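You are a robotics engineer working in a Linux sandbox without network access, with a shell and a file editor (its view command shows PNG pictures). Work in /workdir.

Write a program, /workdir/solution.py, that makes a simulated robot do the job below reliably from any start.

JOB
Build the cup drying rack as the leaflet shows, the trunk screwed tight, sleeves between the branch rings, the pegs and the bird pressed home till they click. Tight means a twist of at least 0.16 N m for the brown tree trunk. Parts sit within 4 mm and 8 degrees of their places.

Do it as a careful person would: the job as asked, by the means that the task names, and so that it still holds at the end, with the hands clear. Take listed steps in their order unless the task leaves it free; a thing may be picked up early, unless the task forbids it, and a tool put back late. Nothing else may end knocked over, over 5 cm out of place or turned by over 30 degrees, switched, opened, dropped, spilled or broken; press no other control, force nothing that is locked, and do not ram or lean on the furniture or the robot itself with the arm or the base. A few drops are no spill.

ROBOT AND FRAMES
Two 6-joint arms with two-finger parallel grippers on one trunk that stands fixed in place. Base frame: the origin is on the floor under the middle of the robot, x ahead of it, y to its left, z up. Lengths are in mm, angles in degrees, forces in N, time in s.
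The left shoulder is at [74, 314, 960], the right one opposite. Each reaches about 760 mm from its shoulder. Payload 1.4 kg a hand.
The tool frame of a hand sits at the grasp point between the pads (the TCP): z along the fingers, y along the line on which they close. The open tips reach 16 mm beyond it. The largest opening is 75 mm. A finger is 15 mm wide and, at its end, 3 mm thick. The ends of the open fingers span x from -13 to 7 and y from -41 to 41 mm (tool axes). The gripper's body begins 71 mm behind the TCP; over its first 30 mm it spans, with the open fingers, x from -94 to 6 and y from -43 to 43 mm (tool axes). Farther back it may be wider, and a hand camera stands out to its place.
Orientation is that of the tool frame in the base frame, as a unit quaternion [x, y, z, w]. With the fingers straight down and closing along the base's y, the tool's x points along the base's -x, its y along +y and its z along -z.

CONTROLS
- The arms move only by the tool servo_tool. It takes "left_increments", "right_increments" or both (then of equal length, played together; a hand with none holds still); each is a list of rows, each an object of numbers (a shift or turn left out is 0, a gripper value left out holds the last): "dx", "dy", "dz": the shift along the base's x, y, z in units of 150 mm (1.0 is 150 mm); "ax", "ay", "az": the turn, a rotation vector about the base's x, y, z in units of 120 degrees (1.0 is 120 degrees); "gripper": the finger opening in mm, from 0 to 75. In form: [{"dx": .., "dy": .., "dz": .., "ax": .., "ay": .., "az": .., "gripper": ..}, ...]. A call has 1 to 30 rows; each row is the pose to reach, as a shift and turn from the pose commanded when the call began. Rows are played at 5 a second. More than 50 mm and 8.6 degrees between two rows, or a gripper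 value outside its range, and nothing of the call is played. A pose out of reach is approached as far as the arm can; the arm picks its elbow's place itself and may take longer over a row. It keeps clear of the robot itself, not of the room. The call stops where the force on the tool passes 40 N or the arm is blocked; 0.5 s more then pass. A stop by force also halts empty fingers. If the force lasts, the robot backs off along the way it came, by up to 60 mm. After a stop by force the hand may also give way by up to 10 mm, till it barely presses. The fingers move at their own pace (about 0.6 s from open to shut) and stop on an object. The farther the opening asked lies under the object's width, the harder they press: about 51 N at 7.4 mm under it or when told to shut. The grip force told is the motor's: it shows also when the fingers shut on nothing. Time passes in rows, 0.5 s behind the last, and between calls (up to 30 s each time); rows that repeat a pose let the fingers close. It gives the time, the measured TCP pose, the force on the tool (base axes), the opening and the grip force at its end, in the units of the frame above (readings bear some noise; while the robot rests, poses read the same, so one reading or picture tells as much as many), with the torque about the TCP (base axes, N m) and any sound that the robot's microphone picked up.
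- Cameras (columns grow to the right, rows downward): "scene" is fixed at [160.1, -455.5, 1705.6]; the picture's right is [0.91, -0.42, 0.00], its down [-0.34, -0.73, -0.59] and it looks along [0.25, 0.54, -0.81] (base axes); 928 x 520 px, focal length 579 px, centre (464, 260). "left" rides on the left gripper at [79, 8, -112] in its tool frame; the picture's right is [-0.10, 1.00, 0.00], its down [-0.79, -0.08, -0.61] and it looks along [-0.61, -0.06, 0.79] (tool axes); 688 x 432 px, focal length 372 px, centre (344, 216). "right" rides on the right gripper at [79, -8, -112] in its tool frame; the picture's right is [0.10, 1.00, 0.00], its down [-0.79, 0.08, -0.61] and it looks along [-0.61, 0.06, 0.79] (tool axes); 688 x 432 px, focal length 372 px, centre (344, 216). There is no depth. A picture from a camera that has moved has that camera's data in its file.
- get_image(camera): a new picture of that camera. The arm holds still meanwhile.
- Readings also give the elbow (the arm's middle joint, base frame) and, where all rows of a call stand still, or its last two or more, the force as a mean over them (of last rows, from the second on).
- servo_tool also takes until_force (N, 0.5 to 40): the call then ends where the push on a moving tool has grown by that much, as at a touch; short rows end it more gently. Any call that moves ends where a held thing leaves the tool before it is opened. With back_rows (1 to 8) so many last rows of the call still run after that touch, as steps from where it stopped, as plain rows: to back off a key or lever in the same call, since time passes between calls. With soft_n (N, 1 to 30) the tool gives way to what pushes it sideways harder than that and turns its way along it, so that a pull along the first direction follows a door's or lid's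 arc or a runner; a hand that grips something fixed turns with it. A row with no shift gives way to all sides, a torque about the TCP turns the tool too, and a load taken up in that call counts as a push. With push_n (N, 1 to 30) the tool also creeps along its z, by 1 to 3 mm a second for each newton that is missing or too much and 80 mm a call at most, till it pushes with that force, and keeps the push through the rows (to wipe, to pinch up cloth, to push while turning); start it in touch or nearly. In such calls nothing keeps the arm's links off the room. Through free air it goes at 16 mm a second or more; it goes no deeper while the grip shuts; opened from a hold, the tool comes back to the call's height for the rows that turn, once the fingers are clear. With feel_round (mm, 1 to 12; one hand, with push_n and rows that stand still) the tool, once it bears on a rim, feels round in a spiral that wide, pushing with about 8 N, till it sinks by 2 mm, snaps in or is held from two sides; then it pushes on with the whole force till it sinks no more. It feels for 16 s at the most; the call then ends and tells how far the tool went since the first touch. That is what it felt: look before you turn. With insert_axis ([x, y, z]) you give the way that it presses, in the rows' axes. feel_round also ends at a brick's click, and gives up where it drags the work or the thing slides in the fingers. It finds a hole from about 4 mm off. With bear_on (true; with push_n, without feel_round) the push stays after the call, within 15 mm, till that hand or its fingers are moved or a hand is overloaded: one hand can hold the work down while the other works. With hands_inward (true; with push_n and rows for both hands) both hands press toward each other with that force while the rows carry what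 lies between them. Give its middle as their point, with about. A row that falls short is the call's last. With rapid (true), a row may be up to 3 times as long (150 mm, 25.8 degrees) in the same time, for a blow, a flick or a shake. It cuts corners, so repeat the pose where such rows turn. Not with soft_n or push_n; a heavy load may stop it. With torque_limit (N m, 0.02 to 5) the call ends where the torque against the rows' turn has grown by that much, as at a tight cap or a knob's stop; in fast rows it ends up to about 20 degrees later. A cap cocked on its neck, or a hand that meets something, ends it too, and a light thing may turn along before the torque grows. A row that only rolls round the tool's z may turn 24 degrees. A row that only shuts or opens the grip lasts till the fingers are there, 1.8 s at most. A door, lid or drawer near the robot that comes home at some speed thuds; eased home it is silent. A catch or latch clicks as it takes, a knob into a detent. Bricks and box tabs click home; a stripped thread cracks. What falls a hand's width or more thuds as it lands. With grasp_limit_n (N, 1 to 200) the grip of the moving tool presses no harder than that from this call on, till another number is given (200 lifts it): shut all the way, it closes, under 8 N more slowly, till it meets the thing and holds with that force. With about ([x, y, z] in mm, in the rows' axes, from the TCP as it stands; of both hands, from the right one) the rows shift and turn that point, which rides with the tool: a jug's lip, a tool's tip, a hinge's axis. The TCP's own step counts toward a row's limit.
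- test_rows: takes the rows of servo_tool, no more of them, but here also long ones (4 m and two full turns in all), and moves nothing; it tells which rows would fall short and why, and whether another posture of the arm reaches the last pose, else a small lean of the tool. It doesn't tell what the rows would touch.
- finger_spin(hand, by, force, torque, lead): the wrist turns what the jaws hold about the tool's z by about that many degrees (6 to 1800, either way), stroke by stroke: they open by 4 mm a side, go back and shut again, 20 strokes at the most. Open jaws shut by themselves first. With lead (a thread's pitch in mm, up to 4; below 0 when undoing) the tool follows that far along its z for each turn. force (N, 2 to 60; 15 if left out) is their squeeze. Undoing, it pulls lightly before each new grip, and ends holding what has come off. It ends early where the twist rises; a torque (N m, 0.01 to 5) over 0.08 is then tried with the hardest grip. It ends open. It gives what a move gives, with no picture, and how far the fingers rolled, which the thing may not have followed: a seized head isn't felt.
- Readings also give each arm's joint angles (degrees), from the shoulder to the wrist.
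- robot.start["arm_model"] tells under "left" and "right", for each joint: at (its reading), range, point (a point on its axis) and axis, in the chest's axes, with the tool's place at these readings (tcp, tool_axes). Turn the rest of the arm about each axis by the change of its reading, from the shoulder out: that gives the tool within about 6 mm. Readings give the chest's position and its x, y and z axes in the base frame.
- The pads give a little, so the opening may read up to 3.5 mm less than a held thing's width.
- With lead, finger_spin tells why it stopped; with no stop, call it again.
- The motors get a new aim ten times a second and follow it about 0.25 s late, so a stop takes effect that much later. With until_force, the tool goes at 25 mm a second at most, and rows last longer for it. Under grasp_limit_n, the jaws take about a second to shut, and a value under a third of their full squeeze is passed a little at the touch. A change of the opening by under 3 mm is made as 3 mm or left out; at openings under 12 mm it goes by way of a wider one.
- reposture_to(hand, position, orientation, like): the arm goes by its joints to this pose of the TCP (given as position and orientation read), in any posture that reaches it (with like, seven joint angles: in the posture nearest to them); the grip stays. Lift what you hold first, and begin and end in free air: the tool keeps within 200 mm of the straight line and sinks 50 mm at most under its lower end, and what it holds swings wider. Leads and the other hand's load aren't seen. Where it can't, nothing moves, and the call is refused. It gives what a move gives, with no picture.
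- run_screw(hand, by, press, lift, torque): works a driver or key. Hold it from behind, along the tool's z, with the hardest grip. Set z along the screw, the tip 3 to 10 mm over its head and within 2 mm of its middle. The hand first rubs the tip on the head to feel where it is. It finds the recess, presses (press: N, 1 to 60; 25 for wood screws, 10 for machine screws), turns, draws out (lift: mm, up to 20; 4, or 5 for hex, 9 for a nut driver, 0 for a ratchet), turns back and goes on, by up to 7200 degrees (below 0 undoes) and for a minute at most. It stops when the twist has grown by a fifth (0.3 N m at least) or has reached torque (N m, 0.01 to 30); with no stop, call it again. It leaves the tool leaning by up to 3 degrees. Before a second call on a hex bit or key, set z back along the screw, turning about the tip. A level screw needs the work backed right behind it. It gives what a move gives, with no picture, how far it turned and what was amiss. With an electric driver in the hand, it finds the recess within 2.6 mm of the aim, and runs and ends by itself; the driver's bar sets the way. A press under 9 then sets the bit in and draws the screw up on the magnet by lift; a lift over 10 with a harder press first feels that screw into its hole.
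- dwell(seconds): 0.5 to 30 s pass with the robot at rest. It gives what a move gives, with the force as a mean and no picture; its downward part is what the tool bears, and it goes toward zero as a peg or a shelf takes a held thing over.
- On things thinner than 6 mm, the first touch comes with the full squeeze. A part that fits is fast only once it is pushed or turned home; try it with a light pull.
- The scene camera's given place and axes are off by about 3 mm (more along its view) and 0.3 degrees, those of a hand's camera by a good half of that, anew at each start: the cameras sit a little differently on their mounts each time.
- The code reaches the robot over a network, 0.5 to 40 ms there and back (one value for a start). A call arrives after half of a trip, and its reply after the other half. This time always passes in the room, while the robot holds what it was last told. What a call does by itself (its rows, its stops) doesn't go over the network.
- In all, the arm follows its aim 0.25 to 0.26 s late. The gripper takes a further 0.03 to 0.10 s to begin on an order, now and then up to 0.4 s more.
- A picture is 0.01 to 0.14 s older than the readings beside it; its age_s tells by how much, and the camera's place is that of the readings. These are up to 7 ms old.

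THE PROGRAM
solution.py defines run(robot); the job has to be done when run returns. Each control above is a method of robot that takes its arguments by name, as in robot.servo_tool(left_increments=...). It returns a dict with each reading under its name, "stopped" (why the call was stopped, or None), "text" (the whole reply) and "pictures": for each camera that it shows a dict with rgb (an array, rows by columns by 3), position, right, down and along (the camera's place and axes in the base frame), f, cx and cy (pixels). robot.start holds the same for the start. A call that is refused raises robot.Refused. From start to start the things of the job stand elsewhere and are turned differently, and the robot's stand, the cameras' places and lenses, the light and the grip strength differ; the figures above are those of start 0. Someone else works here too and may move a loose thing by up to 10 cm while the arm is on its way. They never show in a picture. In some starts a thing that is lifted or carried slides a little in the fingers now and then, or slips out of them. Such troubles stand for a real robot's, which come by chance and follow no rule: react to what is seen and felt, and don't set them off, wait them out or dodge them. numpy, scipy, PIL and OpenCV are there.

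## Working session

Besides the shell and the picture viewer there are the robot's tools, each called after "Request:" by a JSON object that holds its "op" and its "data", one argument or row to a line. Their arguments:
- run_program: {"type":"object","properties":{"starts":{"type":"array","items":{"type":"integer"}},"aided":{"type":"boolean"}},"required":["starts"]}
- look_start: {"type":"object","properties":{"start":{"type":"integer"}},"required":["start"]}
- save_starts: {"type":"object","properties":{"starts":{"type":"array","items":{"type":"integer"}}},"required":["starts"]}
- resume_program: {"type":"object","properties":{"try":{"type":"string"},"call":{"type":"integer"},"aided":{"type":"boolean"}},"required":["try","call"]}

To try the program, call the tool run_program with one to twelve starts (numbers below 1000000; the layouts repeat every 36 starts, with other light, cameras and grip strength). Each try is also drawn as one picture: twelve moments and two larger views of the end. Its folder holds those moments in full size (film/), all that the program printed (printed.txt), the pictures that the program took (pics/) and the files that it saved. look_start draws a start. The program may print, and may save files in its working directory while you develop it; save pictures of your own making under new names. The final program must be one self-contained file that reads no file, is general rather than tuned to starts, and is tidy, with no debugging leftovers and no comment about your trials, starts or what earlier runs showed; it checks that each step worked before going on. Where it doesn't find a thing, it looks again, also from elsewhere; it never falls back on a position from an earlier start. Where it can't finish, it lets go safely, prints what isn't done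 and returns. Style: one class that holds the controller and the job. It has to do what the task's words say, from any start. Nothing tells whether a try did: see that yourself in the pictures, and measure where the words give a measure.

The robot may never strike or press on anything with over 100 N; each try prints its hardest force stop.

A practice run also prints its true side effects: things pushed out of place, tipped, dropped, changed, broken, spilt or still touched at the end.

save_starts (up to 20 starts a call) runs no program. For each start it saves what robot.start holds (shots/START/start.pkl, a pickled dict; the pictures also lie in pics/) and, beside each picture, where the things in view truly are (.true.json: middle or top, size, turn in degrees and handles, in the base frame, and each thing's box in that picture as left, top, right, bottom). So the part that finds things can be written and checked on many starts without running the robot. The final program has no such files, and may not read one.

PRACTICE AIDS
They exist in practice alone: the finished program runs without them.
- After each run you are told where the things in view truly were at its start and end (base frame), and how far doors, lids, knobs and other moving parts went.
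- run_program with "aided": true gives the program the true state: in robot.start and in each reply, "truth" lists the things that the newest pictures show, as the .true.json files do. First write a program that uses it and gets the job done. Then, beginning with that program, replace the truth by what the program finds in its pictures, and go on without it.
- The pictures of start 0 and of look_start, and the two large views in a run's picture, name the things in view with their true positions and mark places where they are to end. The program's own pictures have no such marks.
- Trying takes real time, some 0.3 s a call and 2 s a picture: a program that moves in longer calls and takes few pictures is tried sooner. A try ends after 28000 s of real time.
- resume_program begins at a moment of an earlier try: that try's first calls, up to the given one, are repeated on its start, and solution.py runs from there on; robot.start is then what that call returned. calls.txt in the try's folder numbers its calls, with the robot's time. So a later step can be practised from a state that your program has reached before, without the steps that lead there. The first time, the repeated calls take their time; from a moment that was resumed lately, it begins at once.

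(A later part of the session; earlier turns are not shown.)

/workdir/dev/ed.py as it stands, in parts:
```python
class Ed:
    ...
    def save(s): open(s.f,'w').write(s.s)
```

```bash
cd /workdir; sed -n 540,735p solution.py
```

```text
        state = state + step
    found = (weight * (np.abs(offset - (slope @ step)[:, None]) < 1.2)).max(1) > 0.3
    return SimpleNamespace(pose=pose @ to_pose(doubt @ state), share=found.mean(), count=int(found.sum()),
                           score=found @ rarity(normals),
                           doubt=doubt[:, :-1] @ np.linalg.cholesky(inv(normal)[:-1, :-1]))


def proposals(view, shape, rests, wanted, count):
    """Poses at which a shape may rest: its outline is slid over the parts of the picture that have its colour.

    rests are the ways of resting, as poses over the origin; wanted tells which of many places count.
    """
    like = likeness(view.rgb, shape.colour) * (view.hidden == 0)
    soft = cv2.GaussianBlur(view.rgb, (0, 0), 0.8)
    level = soft.mean(-1, keepdims=True) + 25
    slopes = [cv2.Sobel(soft, cv2.CV_32F, 1 - k, k) / (4 * level) for k in (0, 1)]
    edges = np.stack([norm(np.cos(a) * slopes[0] + np.sin(a) * slopes[1], axis=-1) for a in np.arange(8) * np.pi / 8])
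    edges = np.where(view.hidden, 0.3, edges ** 2 / (edges ** 2 + 0.12 ** 2)).astype(np.float32)
    like = np.where(view.hidden, 1.0, like).astype(np.float32)
    size = np.array(like.shape[::-1])
    slides = np.stack(np.meshgrid(*[np.arange(-24, 25, 2)] * 2), -1).reshape(-1, 2)
    cells = cv2.resize(like * (view.hidden == 0), tuple(size // 40), interpolation=cv2.INTER_AREA)
    middle, found = shape.points.mean(0), []
    for cell in np.argwhere(cells > 0.02):
        seed = (cell[::-1] + 0.5) * size / (size // 40)
        for rest in rests:
            centre = apply(rest, middle)
            places = on_level(view, seed + slides, centre[2]) - centre
            allowed = wanted(places + centre)
            if not allowed.any():
                continue
            pose = shift(*places[len(slides) // 2]) @ rest
            points, normals = outline(view, shape, pose, None, 70)
            if len(points) < 20:
                continue
            flat = project(view, apply(pose, points))
            way = np.round(np.arctan2(normals[:, 1], normals[:, 0]) * 8 / np.pi).astype(int) % 8
            on, within, without = (np.round(flat + k * normals + slides[:, None]).astype(int) for k in (0, -2.5, 3))
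            inside = ((on > 3) & (on < size - 4)).all(-1)
            on, within, without = (np.clip(spots, 0, size - 1) for spots in (on, within, without))
            score = edges[way, on[..., 1], on[..., 0]] * like[within[..., 1], within[..., 0]]
            score *= 1 - 0.5 * like[without[..., 1], without[..., 0]]
            score = np.where(inside, score, 0.15).mean(1) * allowed
            found.append((score.max(), shift(*places[score.argmax()]) @ rest))
    chosen = []
    for score, pose in sorted(found, key=lambda entry: -entry[0]):
        if score > 0.25 and len(chosen) < count and all(
                norm(to_vector(inv(pose) @ other) * (1, 1, 1, 0.3, 0.3, 0.3)) > 8 for other in chosen):
            chosen.append(pose)
    return chosen


def top_down(view, values, z, xs, ys):
    """A map of picture values on the level z; 0 where that is hidden or out of view."""
    grid = np.stack([*np.meshgrid(xs, ys), np.full((len(ys), len(xs)), z)], -1)
    flat = project(view, grid).astype(np.float32)
    return cv2.remap(np.where(view.hidden, 0, values).astype(np.float32), flat, None, cv2.INTER_LINEAR)


def best_rectangle(chart, xs, ys, half, yaws):
    """The place and yaw at which a rectangle covers the largest sum of a map."""
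    cell, best = xs[1] - xs[0], (-np.inf, None)
    span = np.arange(-int(norm(half) / cell) - 1, int(norm(half) / cell) + 2) * cell
    grid = np.stack([*np.meshgrid(span, span), np.zeros((len(span),) * 2)], -1)
    for yaw in yaws:
        inside = ramp(half - np.abs(apply(turn(2, -yaw), grid)[..., :2]), -cell / 2, cell / 2).prod(-1)
        _, score, _, (col, row) = cv2.minMaxLoc(cv2.filter2D(chart, -1, inside, borderType=cv2.BORDER_CONSTANT))
        if score > best[0]:
            best = score, shift(xs[col], ys[row]) @ turn(2, yaw)
    return best[0] * cell ** 2 / (4 * half.prod()), best[1]


# ---------------------------------------------------------------- the kit and the leaflet

TABLE, TRAY_FLOOR, TRAY_RIM, BASE_TOP = 745.0, 749.0, 762.0, 765.0
TRAYS = {"left": ("purple", np.array([146.0, 108.5])), "right": ("black", np.array([146.0, 118.5]))}
HOOP_SLOTS = shift(-62.5, np.arange(-60.0, 61, 40), TRAY_FLOOR) @ turn(2, 90)  # where the left tray holds them
TRUNK_TOP = 172.0
TIGHT = 0.16  # N m
IN_SIGHT = 33.0  # how far the tilt may swing a part's foot towards the camera before it leaves the picture


def kind(name, hand, shape, thick, pinch, depth, tilts, *, standing=None, period=5, gap=16.0,
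         snaps=False, sides=(), slant=0.0, higher=0.0, shun=0.0):
    """A sort of part and how it is handled.

    thick: its width between the pads; gap: the further opening on the way to it.
    pinch: the least and greatest height above its foot at which it is held; higher: a second grip that much above.
    depth: how far beyond the TCP it is held; shun: how far a much tilted hand stays back from its axis.
    tilts: the least, best and greatest tilt of the hand; sides: the yaws of the hand that fit its faces.
    standing: what shows of it where it is planted in its tray; period: the turn after which it looks the same.
    snaps: whether it clicks home; slant: its lean as it is put into its place.
    """
    least, best, most = tilts
    extra, tilt, yaw = np.meshgrid(np.unique([0.0, higher]), np.arange(least, most + 1, 5.0), np.arange(0, 360, 5.0),
                                   indexing="ij")
    height = np.clip(IN_SIGHT / np.sin(np.radians(tilt + 0.1)), *pinch) + extra
    grasps = shift(z=height) @ hand_down(yaw, tilt) @ shift(-shun * ramp(tilt, 20, 35), 0, -depth)
    fits, merit = np.isin(yaw, sides), -0.04 * np.abs(tilt - best) - 0.001 * (tilt - best) ** 2 - 0.12 * extra
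    if not sides:
        limbs = shape.points[norm(shape.points[:, :2], axis=1) > thick / 2 + 4.5]
        room = hand_distance(hand, (thick, thick + gap), apply(inv(grasps), limbs)).min(-1, initial=9)
        fits, merit = room > 0.5, merit + 0.4 * np.minimum(room, 4)
    blind = inv(grasps)[..., 0, 3] - IN_SIGHT - 1
    return SimpleNamespace(name=name, hand=hand, shape=shape, standing=standing or shape, planted=bool(standing),
                           thick=thick, gap=gap, period=period, snaps=snaps, slant=slant,
                           grasps=grasps, fits=fits, merit=merit, blind=blind)


TRUNK = kind("trunk", "right", trunk_model(), 11.6, (112, 112), 0, (5, 10, 45), gap=32)
YELLOW = kind("yellow peg", "left", peg_model("yellow", 61), 11.9, (47, 47), 0, (10, 22, 45), snaps=True,
              standing=peg_model("yellow", 61, planted=True))
TEAL = kind("teal peg", "left", peg_model("teal", 106), 11.9, (58, 86), 0, (10, 20, 45), snaps=True,
            standing=peg_model("teal", 106, planted=True))
HOOP = kind("hoop", "left", hoop_model(), 12, (64, 64), 0, (0, 12, 25), standing=hoop_model(planted=True), period=180,
            sides=(90, 270))
HOLDER = kind("holder", "right", tube_model("blue", 20, 52, 17, 0.0), 40, (40, 40), 3, (0, 10, 35), slant=13.0)
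GREEN, ORANGE, PINK = (kind(colour + " ring", "right", ring_model(colour, reach), 28, (10.5, 10.5), 10.5, (0, 15, 40),
                            period=90, shun=3)
                       for colour, reach in (("green", 47.0), ("orange", 39.4), ("pink", 31.4)))
SLEEVE = kind("sleeve", "right", tube_model("brown", 11, 20, 6.4, 1.25), 22, (14, 14), 9, (0, 15, 45))
BIRD = kind("bird", "right", bird_model(), 22.4, (15, 15), 6, (0, 15, 50), period=360, snaps=True, higher=11.0)

# Each step: the part, its place on the base, the height at which it enters and the height at which it sits.
LEAFLET = ([(TRUNK, STUD, 16.0, 6.0)]
           + [(YELLOW, hole, 0.0, -11.5) for hole in YELLOW_HOLES]
           + [(TEAL, hole, 0.0, -11.5) for hole in TEAL_HOLES]
           + [(HOOP, place, 0.0, -12.0) for place in HOOP_PLACES]
           + [(HOLDER, WELL, 0.0, -12.0)]
           + [(part, STUD, TRUNK_TOP, seat) for part, seat in
              ((GREEN, 80.0), (SLEEVE, 94.0), (ORANGE, 114.0), (SLEEVE, 128.0), (PINK, 148.0), (BIRD, 162.0))])

# Where a part is landed, try after try: that far towards the camera and to the side of its place.
# From 3 mm off or more it is swept across the place.
PROBES = [(0, 0), (0, 0), (0, 0), (-1.3, 0), (1.3, 0), (0, 1.3), (0, -1.3), (-2.6, 0), (2.6, 0), (-3, 0)]
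SWEEPS = [(0.3, 0), (4, 0), (0, 0), (-3, 0), (4, 1), (4, -1), (-1.5, 0), (1.8, 0), (6, 0), (-5, 0)]

FRICTION_LAG = np.array([0.35, 1.45, 0.7, 1.25, 1.1, 0.7])  # degrees by which each joint trails its aim
STIFFNESS = np.array([80.0, 80.0, 80.0, 10.0, 10.0, 10.0])  # N m per radian
WORK_REACH = {"left": 492.0, "right": 545.0}  # how far from its foot an arm can still do its share on the base
SHOULDER_ONLY = np.eye(6)[1]
STRETCHED = 32.0  # the elbow angle under which a small shift of the tool turns the joints a long way
STAND_FRONT, STAND_TOP = 166.0, 868.0  # the plate that carries the arms


def tray_rim(hand):
    """Points along the rim of a hand's tray."""
    corners = (TRAYS[hand][1] - 3) * np.array([(1, 1), (-1, 1), (-1, -1), (1, -1)])
    flat = np.linspace(corners, np.roll(corners, 1, axis=0), 60).reshape(-1, 2)
    return np.vstack([np.column_stack([flat, np.full(len(flat), z)]) for z in (TRAY_RIM - 6, TRAY_RIM)])


def best_spin(sort, rating):
    """For each yaw of the hand on a part, the best rating among the yaws that the part's symmetry makes alike."""
    spins = rating.reshape(rating.shape[:-1] + (-1, sort.period // 5))
    return np.broadcast_to(spins.max(-2, keepdims=True), spins.shape).reshape(rating.shape).copy()


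def slanted(grasp, slant):
    """The lean of a part towards the camera's side, given the hand's pose in the part's frame."""
    side = turn(2, yaw_of(grasp))
    return side @ turn(1, slant) @ inv(side)


def see_standing(view, sort, pose):
    """The fit of a part that stands near a pose. It may lean in its hole, or be farther off than thought."""
    spin = min(4, sort.period / 30)
    best = fit(view, sort.standing, pose, spread((4, 4, 1.2), (0.6, 0.6, spin)), draws=3000)
    for start, doubt in ((best.pose, spread((2, 2, 1.2), (0.6, 0.6, spin))),
                         (pose, spread((6, 6, 2.5), (0.6, 0.6, 2 * spin))),
                         (best.pose, spread((3, 3, 1.2), (3, 3, spin)))):
        if best.score < 0.8:
            found = fit(view, sort.standing, start, doubt, draws=4000)
            found = fit(view, sort.standing, found.pose, spread((1.5, 1.5, 1.2), (0.6, 0.6, spin)))
            best = found if found.score > best.score + 0.12 else best
    return against_white(view, best) if sort is HOOP else best


def against_white(view, found):
    """The fit of a hoop on its white board, judged by those stretches of its outline that can show an edge."""
    return fit(view, HOOP.standing, found.pose, found.doubt, view.hidden | plain_white(view))


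def sighting(view, sort, found):
    """A loose part as a fit gives it: its pose, the share of its whole outline that was seen, and the sight's worth."""
    seen = found.count / max(len(outline(view, sort.standing, found.pose, None, 10000)[0]), 1)
    return SimpleNamespace(kind=sort, pose=upright(found.pose), seen=seen, worth=found.share ** 3 * seen)


def between_flats(lie, doubt):
    """The pose of a part in the hand, bettered by knowing that the pads lie flat on the sides that face its x."""
    skew, variances = wrap(bearing(lie[1, :3]), 180), doubt @ doubt[5]
    return lie @ to_pose(skew * variances / (variances[5] + 0.2 ** 2))


def yield_under(hand, joints, point, force, twist=0.0):
```

```bash
cd /workdir; sed -n 975,1210p solution.py
```

```text
        return best

    # ------------------------------------------------------------ seeing

    def look(self, hand):
        """Takes a picture with a hand's camera, and marks what the hand itself hides."""
        arm, tool = self.arms[hand], self.tool(hand)
        view = make_view(self.robot.get_image(camera=hand)["pictures"][hand], tool @ arm.mount)
        view.hand, view.read, view.tool = hand, arm.read, tool
        view.hidden = paint(view, hand_solids(arm.width), tool, 5)
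        return view

    def look_at(self, hand, target, height, aside=0.0):
        """Takes a picture of a place from about that height, from a direction that lies aside of the arm's own."""
        yaw, tilt, z, back = np.meshgrid(bearing(target - ARM_FOOT[hand]) + aside * np.linspace(1, 0, 4),
                                         np.arange(-15, 36, 5.0), height + np.array([0, 30, 60]), (0, 40, -40, -90))
        behind = apply(hand_down(0, tilt), self.arms[hand].mount[:3, 3])
        reach = (z + behind[..., 2] - target[2]) * np.tan(np.radians(tilt + 27)) + behind[..., 0] + back
        poses = shift(target[0], target[1], z) @ turn(2, yaw) @ shift(-reach) @ hand_down(0, tilt)
        wish = np.abs(tilt) / 10 + np.abs(yaw - yaw.flat[0]) / 12 + (z - height) / 25 + np.abs(back) / 15
        margins = self.margin(hand, poses, 75, self.obstacles()[::3])
        gaps = self.clearance(hand, poses.reshape(-1, 4, 4), 75, self.obstacles()[::9]).reshape(yaw.shape)
        best = np.argmax(5 * np.minimum(margins, 3) + 0.5 * np.minimum(gaps, 25) - wish)
        self.travel(hand, poses.reshape(-1, 4, 4)[best], grip=None if self.holds(hand) else 75)
        view = self.look(hand)
        if self.holds(hand):
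            view.hidden |= paint(view, self.held.kind.shape.solids, view.tool @ self.held.grasp, 6)
        return view

    def cover(self, view, parts, grow=4):
        """What the hand and some seated parts hide."""
        hidden = view.hidden.copy()
        for part in parts:
            hidden |= paint(view, part.kind.standing.solids, self.base @ part.seat, grow)
        return hidden

    def in_front(self, view, pose):
        """The seated parts that are nearer to the camera than a pose."""
        reach = norm((pose - view.pose)[:2, 3]) - 12
        return [part for part in self.seated if norm((self.base @ part.seat - view.pose)[:2, 3]) < reach]

    def floor_under(self, place):
        """The height of what a part stands on."""
        if np.all(np.abs(apply(inv(self.base), place)[:2]) < BASE_HALF):
            return BASE_TOP
        in_tray = any(np.all(np.abs(apply(inv(tray), place)[:2]) < TRAYS[hand][1]) for hand, tray in self.trays.items())
        return TRAY_FLOOR if in_tray else TABLE

    def search_base(self, view):
        """The base anywhere in a picture: its rough place, and its fit if that is sound."""
        xs, ys = np.arange(120, 760, 6.0), np.arange(-330, 380, 6.0)
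        chart = top_down(view, 1.5 * likeness(view.rgb, "lawn") - 0.5, BASE_TOP, xs, ys)
        covered, rough = best_rectangle(chart, xs, ys, BASE_HALF - 3, np.arange(0, 180, 6))
        if covered < 0.1:
            return None, None
        rough, fits = shift(z=BASE_TOP) @ rough, []
        poses = [rough @ shift(along) @ turn(2, flip) for flip in (0, 180) for along in (0, -14, 14)]
        for pose in poses + ([] if self.base is None else [self.base]):
            hidden = view.hidden.copy()
            for part in self.seated:
                hidden |= paint(view, part.kind.standing.solids, pose @ part.seat, 8)
            found = fit(view, BASE_EDGE, pose, spread((10, 10, 16), 4), hidden, draws=4000)
            found = fit(view, BASE, found.pose, summed(2 * found.doubt, spread(3, 1.2)), hidden, draws=3000)
            fits.append(fit(view, BASE, found.pose, spread(2, 1), hidden))
        best = max(fits, key=lambda found: found.share)
        return rough, best if best.share > 0.8 and best.count > 120 or best.share > 0.93 and best.count > 55 else None

    def find_base(self, hand):
        """Looks for the base, from one side after another, and notes where it stands."""
        middle = np.array([430.0, 20.0, BASE_TOP])
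        target = middle if self.base is None else self.base[:3, 3]
        for aside in (0, 0, 35, -35, 20, -20):
            view = self.look_at(hand, target, 985 if self.base is None or self.seated else 940, aside)
            rough, found = self.search_base(view)
            if found:
                self.set_base(found.pose)
                return view, found
            target = middle if rough is None else rough[:3, 3]
        raise RuntimeError("the base was not found")

    def set_base(self, pose):
        """Notes that the base stands level at a pose, which later pictures are free to correct."""
        self.base, self.base_doubt = shift(*pose[:2, 3], BASE_TOP) @ turn(2, yaw_of(pose)), None

    def see_rack(self, view, load=0, play=1.0, stack=False, pressed=False):
        """Refines the base's pose from its marks and, if asked, from what stands on the stud.

        play is how far it may have slid. An arm that presses on it bends, and is not quite where it is read.
        """
        camera = inv(self.base) @ view.pose
        doubt = spread(2.5, 0.7, camera)
        if self.base_doubt is not None:
            doubt = summed(self.base_doubt, spread(0.3, 0.08, camera))
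        doubt = summed(doubt, spread((play, play, 0), (0, 0, 0.5 * play)))
        if pressed:
            foot = inv(self.base) @ view.tool @ self.held.grasp
            doubt = summed(doubt, spread((2, 2, 3), (0.4, 0.4, 0.8), foot), spread(0.5, 0.3, camera))
        found = fit(view, BASE, self.base, doubt, self.cover(view, self.seated) | load, 3000 if pressed else 1500)
        sure = found.share > 0.7 and found.count > 30 or found.share > 0.88 and found.count > 17
        if sure:
            self.base, doubt = found.pose, found.doubt
        pile = [part for part in self.seated if norm(part.seat[:2, 3] - STUD) < 5] if stack else []
        for part in pile:
            others = [other for other in pile if other.seat[2, 3] > part.seat[2, 3] + 5]
            found = fit(view, posed(part.kind.shape, part.seat), self.base, summed(doubt, spread(0.15, 0.1, part.seat)),
                        self.cover(view, others, 2) | load)
            if found.share > 0.6 and found.count > 25:
                self.base, doubt, sure = found.pose, found.doubt, True
        self.base_doubt = doubt
        return sure

    def calibrate(self):
        """Finds each arm's joint offsets and its camera's place from several pictures of the base."""
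        sights, cameras = [], np.zeros((2, 3))
        for hand in HANDS:
            view, found = self.find_base(hand)
            for viewpoint in (None, (50, 0, 70, 150), (-40, 0, 90, 130), (0, 20, 60, 160), (0, -10, 60, 100)):
                if viewpoint:
                    view = self.look_round(hand, *viewpoint)
                    found = fit(view, BASE, self.base, spread(6, 1.6, inv(self.base) @ view.pose), draws=3000)
                if found.share > 0.8 and found.count > 60:
                    sights.append((hand, view.read, inv(view.pose) @ found.pose))
                    cameras = self.solve_offsets(sights)
        for hand, camera in zip(HANDS, cameras):
            self.arms[hand].mount = shift(*camera) @ self.arms[hand].mount

    def look_round(self, hand, aside, tilt, back, height):
        """Takes a picture of the base from a pose relative to it, drawn in as far as the arm's reach asks."""
        out = self.base[:3, 3] - ARM_FOOT[hand]
        pose = shift(*self.base[:3, 3]) @ turn(2, aside + bearing(out)) @ shift(-back, 0, height) @ hand_down(0, tilt)
        poses = shift(*np.outer(-out[:2] / norm(out[:2]), np.arange(0, 160, 10))) @ pose
        self.travel(hand, poses[np.argmax(np.minimum(joint_room(inverse(hand, poses)), 4))])
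        return self.look(hand)

    def solve_offsets(self, sights):
        """Joint offsets and the base's pose that explain all sights of it; gives the shifts of the cameras."""
        def misfit(values):
            base, own = shift(*values[:3]) @ turn(2, values[3]), dict(zip(HANDS, values[4:].reshape(2, 9)))
            errors = [own[hand] / (0.7, 0.8, 1.0, 2.0, 1.5, 2.0, 1.2, 1.2, 1.2) for hand in HANDS]
            errors.append([values[2] - BASE_TOP])
            for hand, joints, seen in sights:
                camera = forward(hand, joints + own[hand][:6]) @ shift(*own[hand][6:]) @ self.arms[hand].mount
                errors.append(to_vector(seen @ inv(base) @ camera) / (1, 1, 1, 0.2, 0.2, 0.2))
            return np.concatenate(errors)

        start = np.concatenate([self.base[:3, 3], [yaw_of(self.base)], np.zeros(18)])
        result = least_squares(misfit, start, loss="soft_l1", f_scale=1.5)
        self.set_base(shift(*result.x[:3]) @ turn(2, result.x[3]))
        for hand, own in zip(HANDS, result.x[4:].reshape(2, 9)):
            self.arms[hand].offset = own[:6]
        return result.x[4:].reshape(2, 9)[:, 6:]

    def survey(self, hand):
        """Finds a hand's tray and the parts in it."""
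        side, (colour, half) = 1 if hand == "left" else -1, TRAYS[hand]
        xs, ys = np.arange(150, 780, 3.0), side * 300 + np.arange(-340, 340, 3.0)
        target, chart = np.array([self.base[0, 3], self.base[1, 3] + side * 290, TRAY_FLOOR]), 0
        kinds = list({id(step[0]): step[0] for step in LEAFLET if step[0].hand == hand}.values())
        for part in self.loose:
            part.worth *= part.kind.hand != hand
        for k, (aside, across) in enumerate(((0, 0), (0, 70), (0, -70), (30, 0), (-30, 0), (20, 90), (-20, -90))):
            view = self.look_at(hand, target + side * across * Y, 965, aside)
            chart = chart + top_down(view, likeness(view.rgb, colour) - 0.04, TRAY_RIM - 1, xs, ys)
            self.trays[hand] = best_rectangle(np.clip(chart, -0.08, 1), xs, ys, half, np.arange(-16, 16.1, 1))[1]
            target = self.trays[hand][:3, 3] + TRAY_FLOOR * Z
            for sort in kinds:
                self.spot(view, sort, self.trays[hand], half + (-10 if sort.planted else 110))
            if k >= 2 and not any(map(self.missing, kinds)) and all(part.worth for part in self.loose):
                break

    def missing(self, sort):
        """How many parts of a sort are still to be found."""
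        return sum(step[0] is sort for step in LEAFLET) - sum(part.kind is sort for part in self.loose + self.seated)

    def spot(self, view, sort, frame, half):
        """Adds the parts of a sort that a picture shows standing in a rectangle to the loose ones, or betters them."""
        if sort is HOOP:
            self.spot_hoops(view)
            return
        others = np.array([(0, 0)] + [part.pose[:2, 3] for part in self.loose if part.kind is not sort and part.worth])

        def wanted(places):
            inside = (np.abs(apply(inv(frame), places)[:, :2]) < half).all(1)
            # A part with pins stands only in holes, and one in the base's holes is seated.
            off_base = (np.abs(apply(inv(self.base), places)[:, :2]) > BASE_HALF + 10).any(1)
            free = off_base & (norm(places[:, None, :2] - others, axis=-1).min(1) > 35)
            return inside & free if sort.planted else inside

        step = {5: 5, 90: 10, 360: 45}[sort.period]
        yaws, fits = np.arange(0, sort.period, step), []
        for pose in proposals(view, sort.standing, shift(z=TRAY_FLOOR) @ turn(2, yaws), wanted, 12):
            middle, rise = apply(pose, sort.shape.points.mean(0)), self.floor_under(pose[:3, 3]) - TRAY_FLOOR
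            pose = shift(*on_level(view, project(view, middle), middle[2] + rise) - middle) @ pose
            fits.append(fit(view, sort.standing, pose, spread((4, 4, 1), (0.7, 0.7, step / 2))))
        taken = self.cover(view, self.seated, 0)
        for found in sorted(fits, key=lambda found: -found.share ** 3 * found.count):
            body, part = paint(view, sort.standing.solids, found.pose), sighting(view, sort, found)
            if found.share < 0.8 or found.count < 25 or part.seen < 0.55 or (body & taken).sum() > 0.4 * body.sum():
                continue
            taken |= body
            self.register(part)

    def spot_hoops(self, view):
        """Hoops are white on white and hard to make out, so they are sought only at the holes of their tray."""
        for slot in self.trays[HOOP.hand] @ HOOP_SLOTS:
            found = against_white(view, fit(view, HOOP.standing, slot, spread((3, 3, 1), (0.7, 0.7, 1))))
            if found.share > 0.72 and found.count > 30:
                self.register(sighting(view, HOOP, found))

    def register(self, new):
        """Counts a part as loose, in the stead of those that were seen less well at its place or are too many."""
        rivals = [part for part in self.loose if norm((part.pose - new.pose)[:2, 3]) < 21]
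        if not rivals and not self.missing(new.kind):
            rivals = sorted((part for part in self.loose if part.kind is new.kind), key=lambda part: part.worth)[:1]
        room = self.missing(new.kind) or any(part.kind is new.kind for part in rivals)
        if room and all(part.worth < new.worth for part in rivals):
            self.forget(*rivals)
            self.loose.append(new)

    def forget(self, *parts):
        """Strikes parts off the loose ones."""
        self.loose = [part for part in self.loose if not any(part is gone for gone in parts)]

    def search(self, sort, near):
        """Looks for a part round a place, then all over the table."""
        side = 1 if sort.hand == "left" else -1
        tray, base = self.trays[sort.hand][:3, 3], self.base[:3, 3]
        places = (near, near + 60 * Y, near - 60 * Y, tray + side * 60 * Y, (tray + base) / 2, base)
        for place, aside in zip(places, (0, 30, -30, 0, 0, 0)):
            view = self.look_at(sort.hand, np.append(place[:2], TRAY_FLOOR), 940, aside)
            self.spot(view, sort, shift(self.far / 2 + 100), (self.far / 2 - 70, 640))
            if not self.missing(sort):
                return

    # ------------------------------------------------------------ the base
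```

```bash
cd /workdir; sed -n 1286,1432p solution.py; sed -n 1788,1899p solution.py
```

```text
    # ------------------------------------------------------------ taking a part

    def rate(self, sort, frame, grasps, widths, points, lifts):
        """The margins of grasps of a part that stands in a frame, and how much they are worth."""
        margins = self.margin(sort.hand, frame @ grasps, widths, points, lifts, max(lifts))
        joints = inverse(sort.hand, frame @ grasps)
        strain = np.abs(joints[..., 4:]).sum(-1) + 6 * np.maximum(54 - joints[..., 2], 0)
        worth = 2 * np.minimum(margins, 1.5) + np.minimum(margins, 4) + 0.15 * np.minimum(margins, 10)
        return np.array([margins, worth - 0.006 * strain])

    def rate_stand(self, sort, frame, grasps, but=None):
        """Rates grasps of a loose part, for taking it up or standing it down."""
        return self.rate(sort, frame, grasps, (sort.thick - 8, sort.thick + sort.gap), self.obstacles(but), (0, 20, 45))

    def rate_seat(self, step, grasps):
        """Rates grasps of a part over its place, for the way in and for letting go."""
        sort, place, entry, seat = step
        low = max(seat, entry - 30)
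        frame, points = self.base @ shift(*place, low), self.obstacles()
        rating = self.rate(sort, frame, grasps, (sort.thick + 2, sort.thick + 9), points, (0, 15, entry + 25 - low))
        if sort.slant:
            leaning = shift(z=entry - low) @ slanted(grasps, sort.slant) @ grasps
            rating = np.minimum(rating, self.rate(sort, frame, leaning, sort.thick, points, (0, 15)))
        return rating

    def plan_grasp(self, part, step):
        """The hand's pose on a part, in the part's frame, that suits both where it stands and where it goes."""
        sort = part.kind
        here, there = np.full((2, 2) + sort.fits.shape[1:], -50.0)
        grasps, fits = sort.grasps[0], sort.fits[0]
        here[:, fits] = self.rate_stand(sort, part.pose, grasps[fits], part)
        there[:, fits] = self.rate_seat(step, grasps[fits])
        there = best_spin(sort, there)
        blind = sort.blind[0]
        if sort is TRUNK:
            there[0] = np.where(blind > 0, np.minimum(there[0], 2 - blind / 8), there[0])
        there[1] += sort.merit[0] - (blind > 0) * (1.2 + blind / 30)
        best = np.unravel_index((here[1] + there[1]).argmax(), fits.shape)
        return SimpleNamespace(part=part, grasp=grasps[best], worth=here[1][best] + there[1][best],
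                               margin=min(here[0][best], there[0][best]), there=there)

    def better_place(self, part):
        """A place in the open from which a part is easy to take."""
        sort, foot = part.kind, ARM_FOOT[part.kind.hand]
        if sort is TRUNK:
            return self.base @ shift(*CLEARING)
        x, y = (grid.ravel() for grid in np.meshgrid(np.arange(-110, 111, 10.0), np.arange(-80, 81, 10.0)))
        spots = apply(self.trays[sort.hand], np.column_stack([x, y, np.full(len(x), TRAY_FLOOR)]))
        free = cKDTree(self.obstacles(part)[:, :2]).query(spots[:, :2])[0]
        return shift(*spots[np.argmax(np.minimum(free, 60) - 0.1 * np.abs(norm((spots - foot)[:, :2], axis=1) - 400))])

    def plan_detour(self, plan):
        """How to take a part and stand it elsewhere, so that it can be taken anew as its place needs."""
        part, sort, rest = plan.part, plan.part.kind, self.better_place(plan.part)
        here = np.full((2,) + sort.fits.shape, -50.0)
        here[:, sort.fits] = self.rate_stand(sort, part.pose, sort.grasps[sort.fits], part)
        midway, detours = self.rate_stand(sort, rest, sort.grasps, part), []
        for spin in range(0, sort.period, 15):
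            turned = np.roll(midway, -spin // 5, axis=-1)
            down = best_spin(sort, turned)
            first, second = (here[1] + down[1] + sort.merit).argmax(), (turned[1, 0] + plan.there[1]).argmax()
            stages = ((here, first), (down, first), (turned, second), (plan.there, second))
            margins, worths = np.transpose([rating.reshape(2, -1)[:, k] for rating, k in stages])
            detours.append(SimpleNamespace(grasp=sort.grasps.reshape(-1, 4, 4)[first], rest=rest @ turn(2, spin),
                                           worth=worths.sum() + sort.merit.flat[first], margin=margins.min()))
        return max(detours, key=lambda detour: detour.worth)

    def fetch(self, step):
        """Takes a part for a step. One that can't be held as its place needs is first stood somewhere better."""
        sort = step[0]
        if not any(part.kind is sort for part in self.loose):
            self.search(sort, self.trays[sort.hand][:3, 3])
        parts = [part for part in self.loose if part.kind is sort]
        in_the_way = [part for part in parts if self.floor_under(part.pose[:3, 3]) == BASE_TOP]
        if not parts:
            raise RuntimeError(f"no {sort.name} was found")
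        plan = max((self.plan_grasp(part, step) for part in in_the_way or parts), key=lambda plan: plan.worth)
        for _ in range(2):
            if plan.margin >= 2 or sort.planted or in_the_way and self.seated:
                break
            detour = self.plan_detour(plan)
            if detour.margin < plan.margin + 0.8:
                break
            self.take(plan.part, detour.grasp)
            plan = self.plan_grasp(self.set_down(detour.rest), step)
        self.take(plan.part, plan.grasp)

    def take(self, part, grasp):
        """Picks up a part and measures how it lies in the fingers."""
        sort = part.kind
        hand, arm = sort.hand, self.arms[sort.hand]
        self.travel(hand, shift(z=40) @ part.pose @ grasp, grip=sort.thick + sort.gap)
        view = self.look(hand)
        found = see_standing(view, sort, part.pose)
        if found.share < 0.6 or found.count < 30:
            self.forget(part)
            self.rise(hand, 60)
            self.survey(hand)
            if self.missing(sort):
                self.search(sort, part.pose[:3, 3])
            raise RuntimeError(f"the {sort.name} was not where it had been")
        part.pose = found.pose
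        self.glide(hand, shift(z=12) @ part.pose @ grasp)
        self.settle(hand, part.pose @ grasp)
        tool = self.tool(hand)
        self.fingers(hand, 0)
        for _ in range(2):
            if arm.width > sort.thick - 0.3:  # caught askew: it settles between the fingers when they let go
                self.fingers(hand, sort.thick + 6)
                self.fingers(hand, 0)
        if not sort.thick - 2.7 < arm.width < sort.thick + 2.5:
            self.fingers(hand, sort.thick + sort.gap)
            self.rise(hand, 45)
            raise RuntimeError(f"the fingers missed the {sort.name}")
        self.forget(part)
        lie = inv(tool) @ part.pose
        lie[1, 3] -= apply(lie, grasp[2, 3] * Z)[1]  # the fingers have centred it
        doubt = summed(found.doubt, spread((0.5, 1.5, 0.5), (1.2, 0.5, 1.5), inv(lie)))
        self.held = SimpleNamespace(kind=sort, hand=hand, origin=part.pose, grasp=lie, prior=lie, doubt=doubt,
                                    bias=np.zeros(3), share=1.0, tried=False)
        self.rise(hand, 18, pace=5)
        self.rise(hand, 40 + self.height_to_clear(part.pose) + (tool - self.tool(hand))[2, 3])
        self.see_held(self.look(hand))

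    def height_to_clear(self, pose):
        """How far a part that is on the trunk must rise to come off it."""
        place = (inv(self.base) @ pose)[:3, 3]
        return max(0.0, TRUNK_TOP - place[2]) if self.seated and norm(place[:2] - STUD) < 9 else 0.0

    def set_down(self, rest):
        """Stands the held part on a level place and lets go of it."""
        held, sort, hand = self.held, self.held.kind, self.held.hand
        grasps = turn(2, np.arange(0, 360, sort.period)) @ inv(held.grasp)
        pose = rest @ grasps[self.rate_stand(sort, rest, grasps)[1].argmax()]
        self.travel(hand, shift(z=25) @ pose)
        self.glide(hand, shift(z=8) @ pose)
        self.glide(hand, shift(z=-4) @ pose, 3, free=False)
        self.ease(hand)
        part = SimpleNamespace(kind=sort, pose=upright(self.tool(hand) @ held.grasp), worth=0.5)
        part.pose[2, 3] = rest[2, 3]
        self.fingers(hand, sort.thick + sort.gap)
        self.held = None
        self.loose.append(part)
        if sort is not TRUNK:
            self.rise(hand, 35)
        return part

            self.rise(hand, 85)

    def put_in(self, step):
        """Puts a part in its place. One that is held from a failed try has most likely slid, and is taken anew."""
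        sort = step[0]
        if self.held and self.held.tried and not sort.planted:
            self.set_down(self.better_place(self.held))
        if self.held is None:
            self.fetch(step)
        self.clicked, self.held.tried = False, True
        goal = self.approach(step)
        try:
            self.enter(step, goal)
            self.push_home(step, goal)
        except self.troubles:
            if not (sort.snaps and self.clicked):
                raise
        self.let_go(step)
        self.rise(sort.hand, 85 if sort is TRUNK else 32 if step[2] < TRUNK_TOP else 45)

    def install(self, index):
        """Does a step of the leaflet, or what is left of it."""
        if len(self.seated) == index:
            self.put_in(LEAFLET[index])
        self.check_seat(LEAFLET[index])

    # ------------------------------------------------------------ the job

    def persist(self, action, *arguments):
        """Does something; after a trouble it gets clear, takes its bearings anew and tries again."""
        for count in range(6):
            try:
                if count:
                    self.recover(thorough=count in (2, 4))
                return action(*arguments)
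            except self.troubles as trouble:
                if count == 5:
                    raise

    def back_off(self):
        """Lifts the working hand, with what it still holds, away from the work."""
        hand = self.active
        self.ease(hand)
        if self.held and self.arms[self.held.hand].width < self.held.kind.thick - 4.5:
            self.held = None
        self.rise(hand, 40 + (self.height_to_clear(self.tool(hand) @ self.held.grasp) if self.holds(hand) else 0))

    def recover(self, thorough):
        """Backs off and looks where the base stands now; if thorough, also where the loose parts stand."""
        hand = self.active
        self.back_off()
        if self.trays:
            self.find_base(hand)
        if self.placed and thorough and not self.held:
            self.survey(hand)
        if self.placed and not any(part.kind is HOLDER for part in self.seated):
            self.bring_base(18, 12)

    def prepare(self):
        """Calibrates the arms, finds the parts, and brings the base within reach of both hands."""
        self.persist(self.calibrate)
        for hand in ("right", "left"):
            self.persist(self.survey, hand)
        self.far = max(tray[0, 3] for tray in self.trays.values()) + 165
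        self.persist(self.bring_base)
        self.placed = True

    def assemble(self):
        """Takes the leaflet's steps in their order."""
        for index, step in enumerate(LEAFLET):
            self.persist(self.install, index)
            if step[0] is TRUNK:
                self.persist(self.screw_trunk)
                self.persist(self.find_base, TRUNK.hand)
                self.persist(self.bring_base, 18, 12)

    def withdraw(self):
        """Stands a part that is still held back in its tray, and takes both hands clear."""
        self.back_off()
        if self.held:
            sort = self.held.kind
            self.set_down(shift(z=4) @ upright(self.held.origin) if sort.planted else self.better_place(self.held))
        for hand in (self.active, OTHER[self.active]):
            self.park(hand)

    def report(self):
        """Prints what is not done, or not sure."""
        left = [step[0].name for step in LEAFLET[len(self.seated):]]
        if left:
            self.doubts.append("not put in: " + ", ".join(left))
        if self.firm < 2:
            self.doubts.append("the trunk is not screwed tight")
        print("Not done or not sure: " + "; ".join(self.doubts) if self.doubts else "The rack is built.")

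    def build(self):
        """Does the job. Where it can't go on, it lets go safely and tells what is left."""
        try:
            self.prepare()
            self.assemble()
        except self.troubles as trouble:
            self.doubts.append(str(trouble))
        for _ in range(3):
            try:
                self.withdraw()
                break
            except self.troubles as trouble:
                print("Could not get clear at once:", trouble)
        self.report()


def run(robot):
    RackBuilder(robot).build()
```

```bash
cd /workdir/runs/076_start2019; python3 - <<'E'
from PIL import Image, ImageDraw
import glob,os
fs=sorted(glob.glob('pics/*_right.png'),key=lambda f:int(os.path.basename(f).split('_')[0]))
fs=[f for f in fs if int(os.path.basename(f).split('_')[0])>=860][:30]
W,H=344,216
im=Image.new('RGB',(W*5,H*6))
for i,f in enumerate(fs):
    t=Image.open(f).convert('RGB').resize((W,H)); ImageDraw.Draw(t).text((4,4),os.path.basename(f),fill=(255,255,0)); im.paste(t,((i%5)*W,(i//5)*H))
im.save('/workdir/dev/t1.png')
E
```

```text
(no output)
```

View /workdir/dev/t1.png

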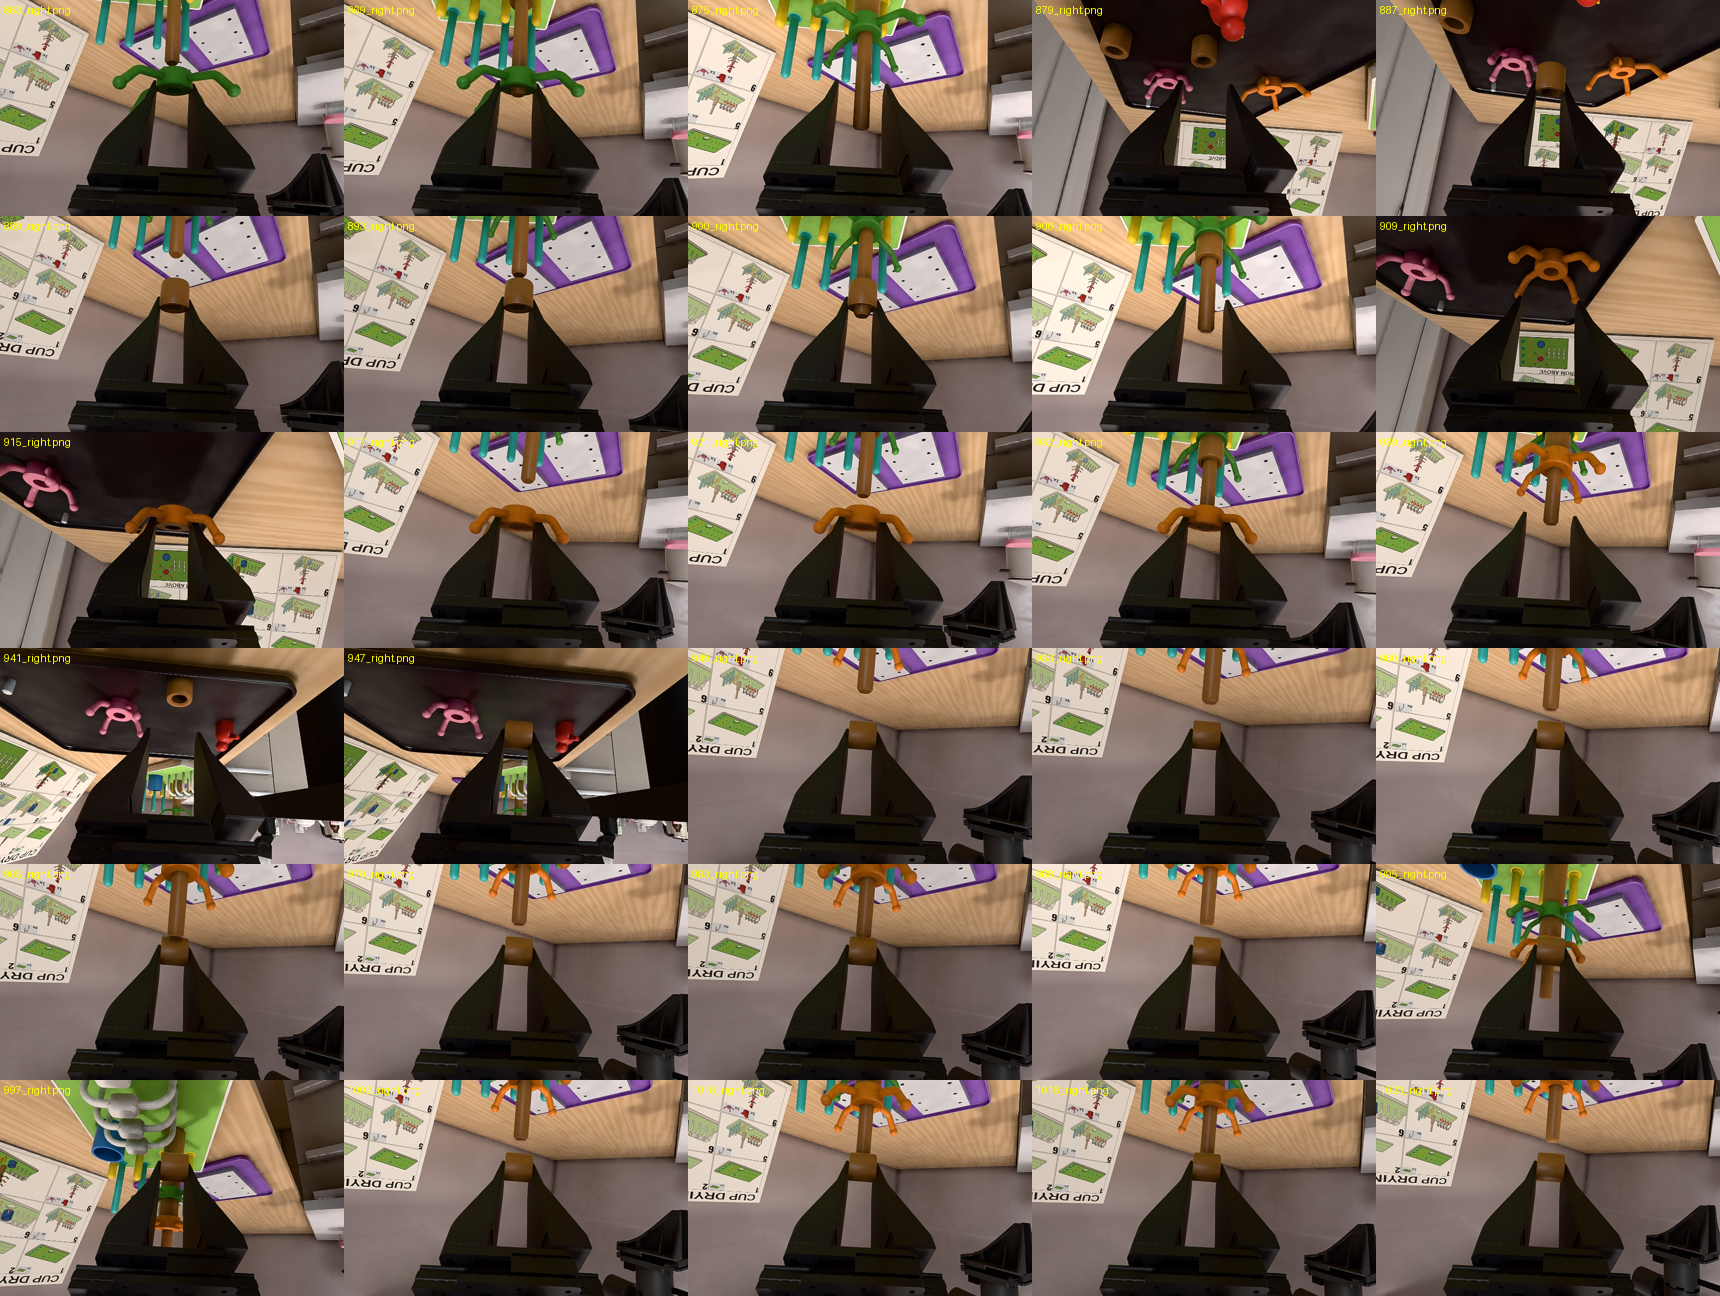

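```bash
cd /workdir/runs/076_start2019; python3 - <<'E'
from PIL import Image, ImageDraw
import glob,os
ids=[887,893,947,949,953,960,965,970,983,988,995,1003]
W,H=430,430
im=Image.new('RGB',(W*4,H*3))
for i,k in enumerate(ids):
    f=f'pics/{k}_right.png'
    t=Image.open(f).convert('RGB').crop((270,70,430,230)).resize((W,H),Image.LANCZOS)
    t=t.point(lambda v:255*(v/255)**0.7)
    ImageDraw.Draw(t).text((4,4),os.path.basename(f),fill=(255,255,0)); im.paste(t,((i%4)*W,(i//4)*H))
im.save('/workdir/dev/t1.png')
fs=sorted(glob.glob('pics/*_right.png'),key=lambda f:int(os.path.basename(f).split('_')[0]))
fs=[f for f in fs if int(os.path.basename(f).split('_')[0])>=1022][:20]
W,H=344,216
im=Image.new('RGB',(W*5,H*4))
for i,f in enumerate(fs):
    t=Image.open(f).convert('RGB').resize((W,H)); ImageDraw.Draw(t).text((4,4),os.path.basename(f),fill=(255,255,0)); im.paste(t,((i%5)*W,(i//5)*H))
im.save('/workdir/dev/t2.png')
E
sed -n 940,1062p calls.txt | cut -c1-100 | awk '{printf "%s | ", $0} END{print ""}'
```

```text
940 1569.9 s servo_tool | 941 1569.9 s get_image | 942 1571.9 s servo_tool | 943 1573.3 s servo_tool | 944 1574.6 s servo_tool | 945 1576.0 s servo_tool | 946 1578.3 s servo_tool | 947 1579.8 s servo_tool | 948 1581.4 s servo_tool | 949 1582.9 s servo_tool | 950 1584.5 s servo_tool | 951 1586.0 s servo_tool | 952 1587.6 s servo_tool | 953 1589.1 s servo_tool | 954 1590.7 s servo_tool | 955 1590.7 s get_image | 956 1592.4 s servo_tool | 957 1592.4 s get_image | 958 1594.2 s servo_tool | 959 1596.0 s servo_tool | 960 1597.5 s servo_tool | 961 1598.9 s servo_tool | 962 1598.9 s get_image | 963 1600.9 s servo_tool | 964 1602.2 s servo_tool | 965 1603.6 s servo_tool | 966 1603.6 s get_image | 967 1605.6 s servo_tool | 968 1607.9 s servo_tool | 969 1609.5 s servo_tool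 | 970 1611.0 s servo_tool | 971 1612.6 s servo_tool | 972 1614.1 s servo_tool | 973 1615.7 s servo_tool | 974 1617.2 s servo_tool | 975 1618.7 s servo_tool | 976 1620.7 s servo_tool | 977 1620.7 s get_image | 978 1622.3 s servo_tool | 979 1624.4 s servo_tool | 980 1626.0 s servo_tool | 981 1627.3 s servo_tool | 982 1627.3 s get_image | 983 1629.2 s servo_tool | 984 1630.6 s servo_tool | 985 1631.9 s servo_tool | 986 1633.2 s servo_tool | 987 1635.6 s servo_tool | 988 1637.1 s servo_tool | 989 1638.7 s servo_tool | 990 1640.2 s servo_tool | 991 1641.8 s servo_tool | 992 1643.3 s servo_tool | 993 1644.9 s servo_tool | 994 1646.4 s servo_tool | 995 1648.6 s servo_tool | 996 1648.6 s get_image | 997 1651.5 s servo_tool | 998 1651.5 s get_image | 999 1653.3 s servo_tool | 1000 1658.2 s servo_tool | 1001 1659.0 s reposture_to | 1002 1660.7 s servo_tool | 1003 1661.5 s reposture_to | 1004 1663.7 s servo_tool | 1005 1666.2 s servo_tool | 1006 1666.2 s get_image | 1007 1673.1 s servo_tool | 1008 1674.5 s servo_tool | 1009 1676.6 s servo_tool | 1010 1677.7 s servo_tool | 1011 1679.3 s servo_tool | 1012 1681.0 s servo_tool | 1013 1687.7 s servo_tool | 1014 1687.7 s get_image | 1015 1690.7 s servo_tool | 1016 1693.3 s servo_tool | 1017 1694.8 s servo_tool | 1018 1694.9 s get_image | 1019 1701.1 s servo_tool | 1020 1701.2 s get_image | 1021 1708.3 s servo_tool | 1022 1708.3 s get_image | 1023 1714.7 s servo_tool | 1024 1714.7 s get_image | 1025 1723.1 s servo_tool | 1026 1723.2 s get_image | 1027 1730.6 s servo_tool | 1028 1730.6 s get_image | 1029 1738.3 s servo_tool | 1030 1738.3 s get_image | 1031 1744.1 s servo_tool | 1032 1744.2 s get_image | 1033 1747.1 s servo_tool | 1034 1747.2 s get_image | 1035 1751.1 s servo_tool | 1036 1751.1 s get_image | 1037 1753.4 s servo_tool | 1038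 1753.4 s get_image | 1039 1756.0 s servo_tool | 1040 1756.0 s get_image | 1041 1758.3 s servo_tool | 1042 1758.3 s get_image | 1043 1759.8 s servo_tool | 1044 1761.0 s servo_tool | 1045 1763.1 s servo_tool | 1046 1764.4 s servo_tool | 1047 1764.5 s get_image | 1048 1768.1 s servo_tool | 1049 1768.2 s get_image | 1050 1774.3 s servo_tool | 1051 1774.3 s get_image | 1052 1781.5 s servo_tool | 1053 1781.5 s get_image | 1054 1787.7 s servo_tool | 1055 1787.8 s get_image | 1056 1796.2 s servo_tool | 1057 1796.2 s get_image | 1058 1803.3 s servo_tool | 1059 1803.3 s get_image | 1060 1810.6 s servo_tool | 1061 1810.7 s get_image | 1062 1816.4 s servo_tool | Traceback (most recent call last):
  File "<stdin>", line 8, in <module>
    fp = builtins.open(filename, "rb")
FileNotFoundError: [Errno 2] No such file or directory: 'pics/1003_right.png'
```

View /workdir/dev/t1.png

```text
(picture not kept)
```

View /workdir/dev/t2.png

```text
The path /workdir/dev/t2.png does not exist. Please provide a valid path.
```

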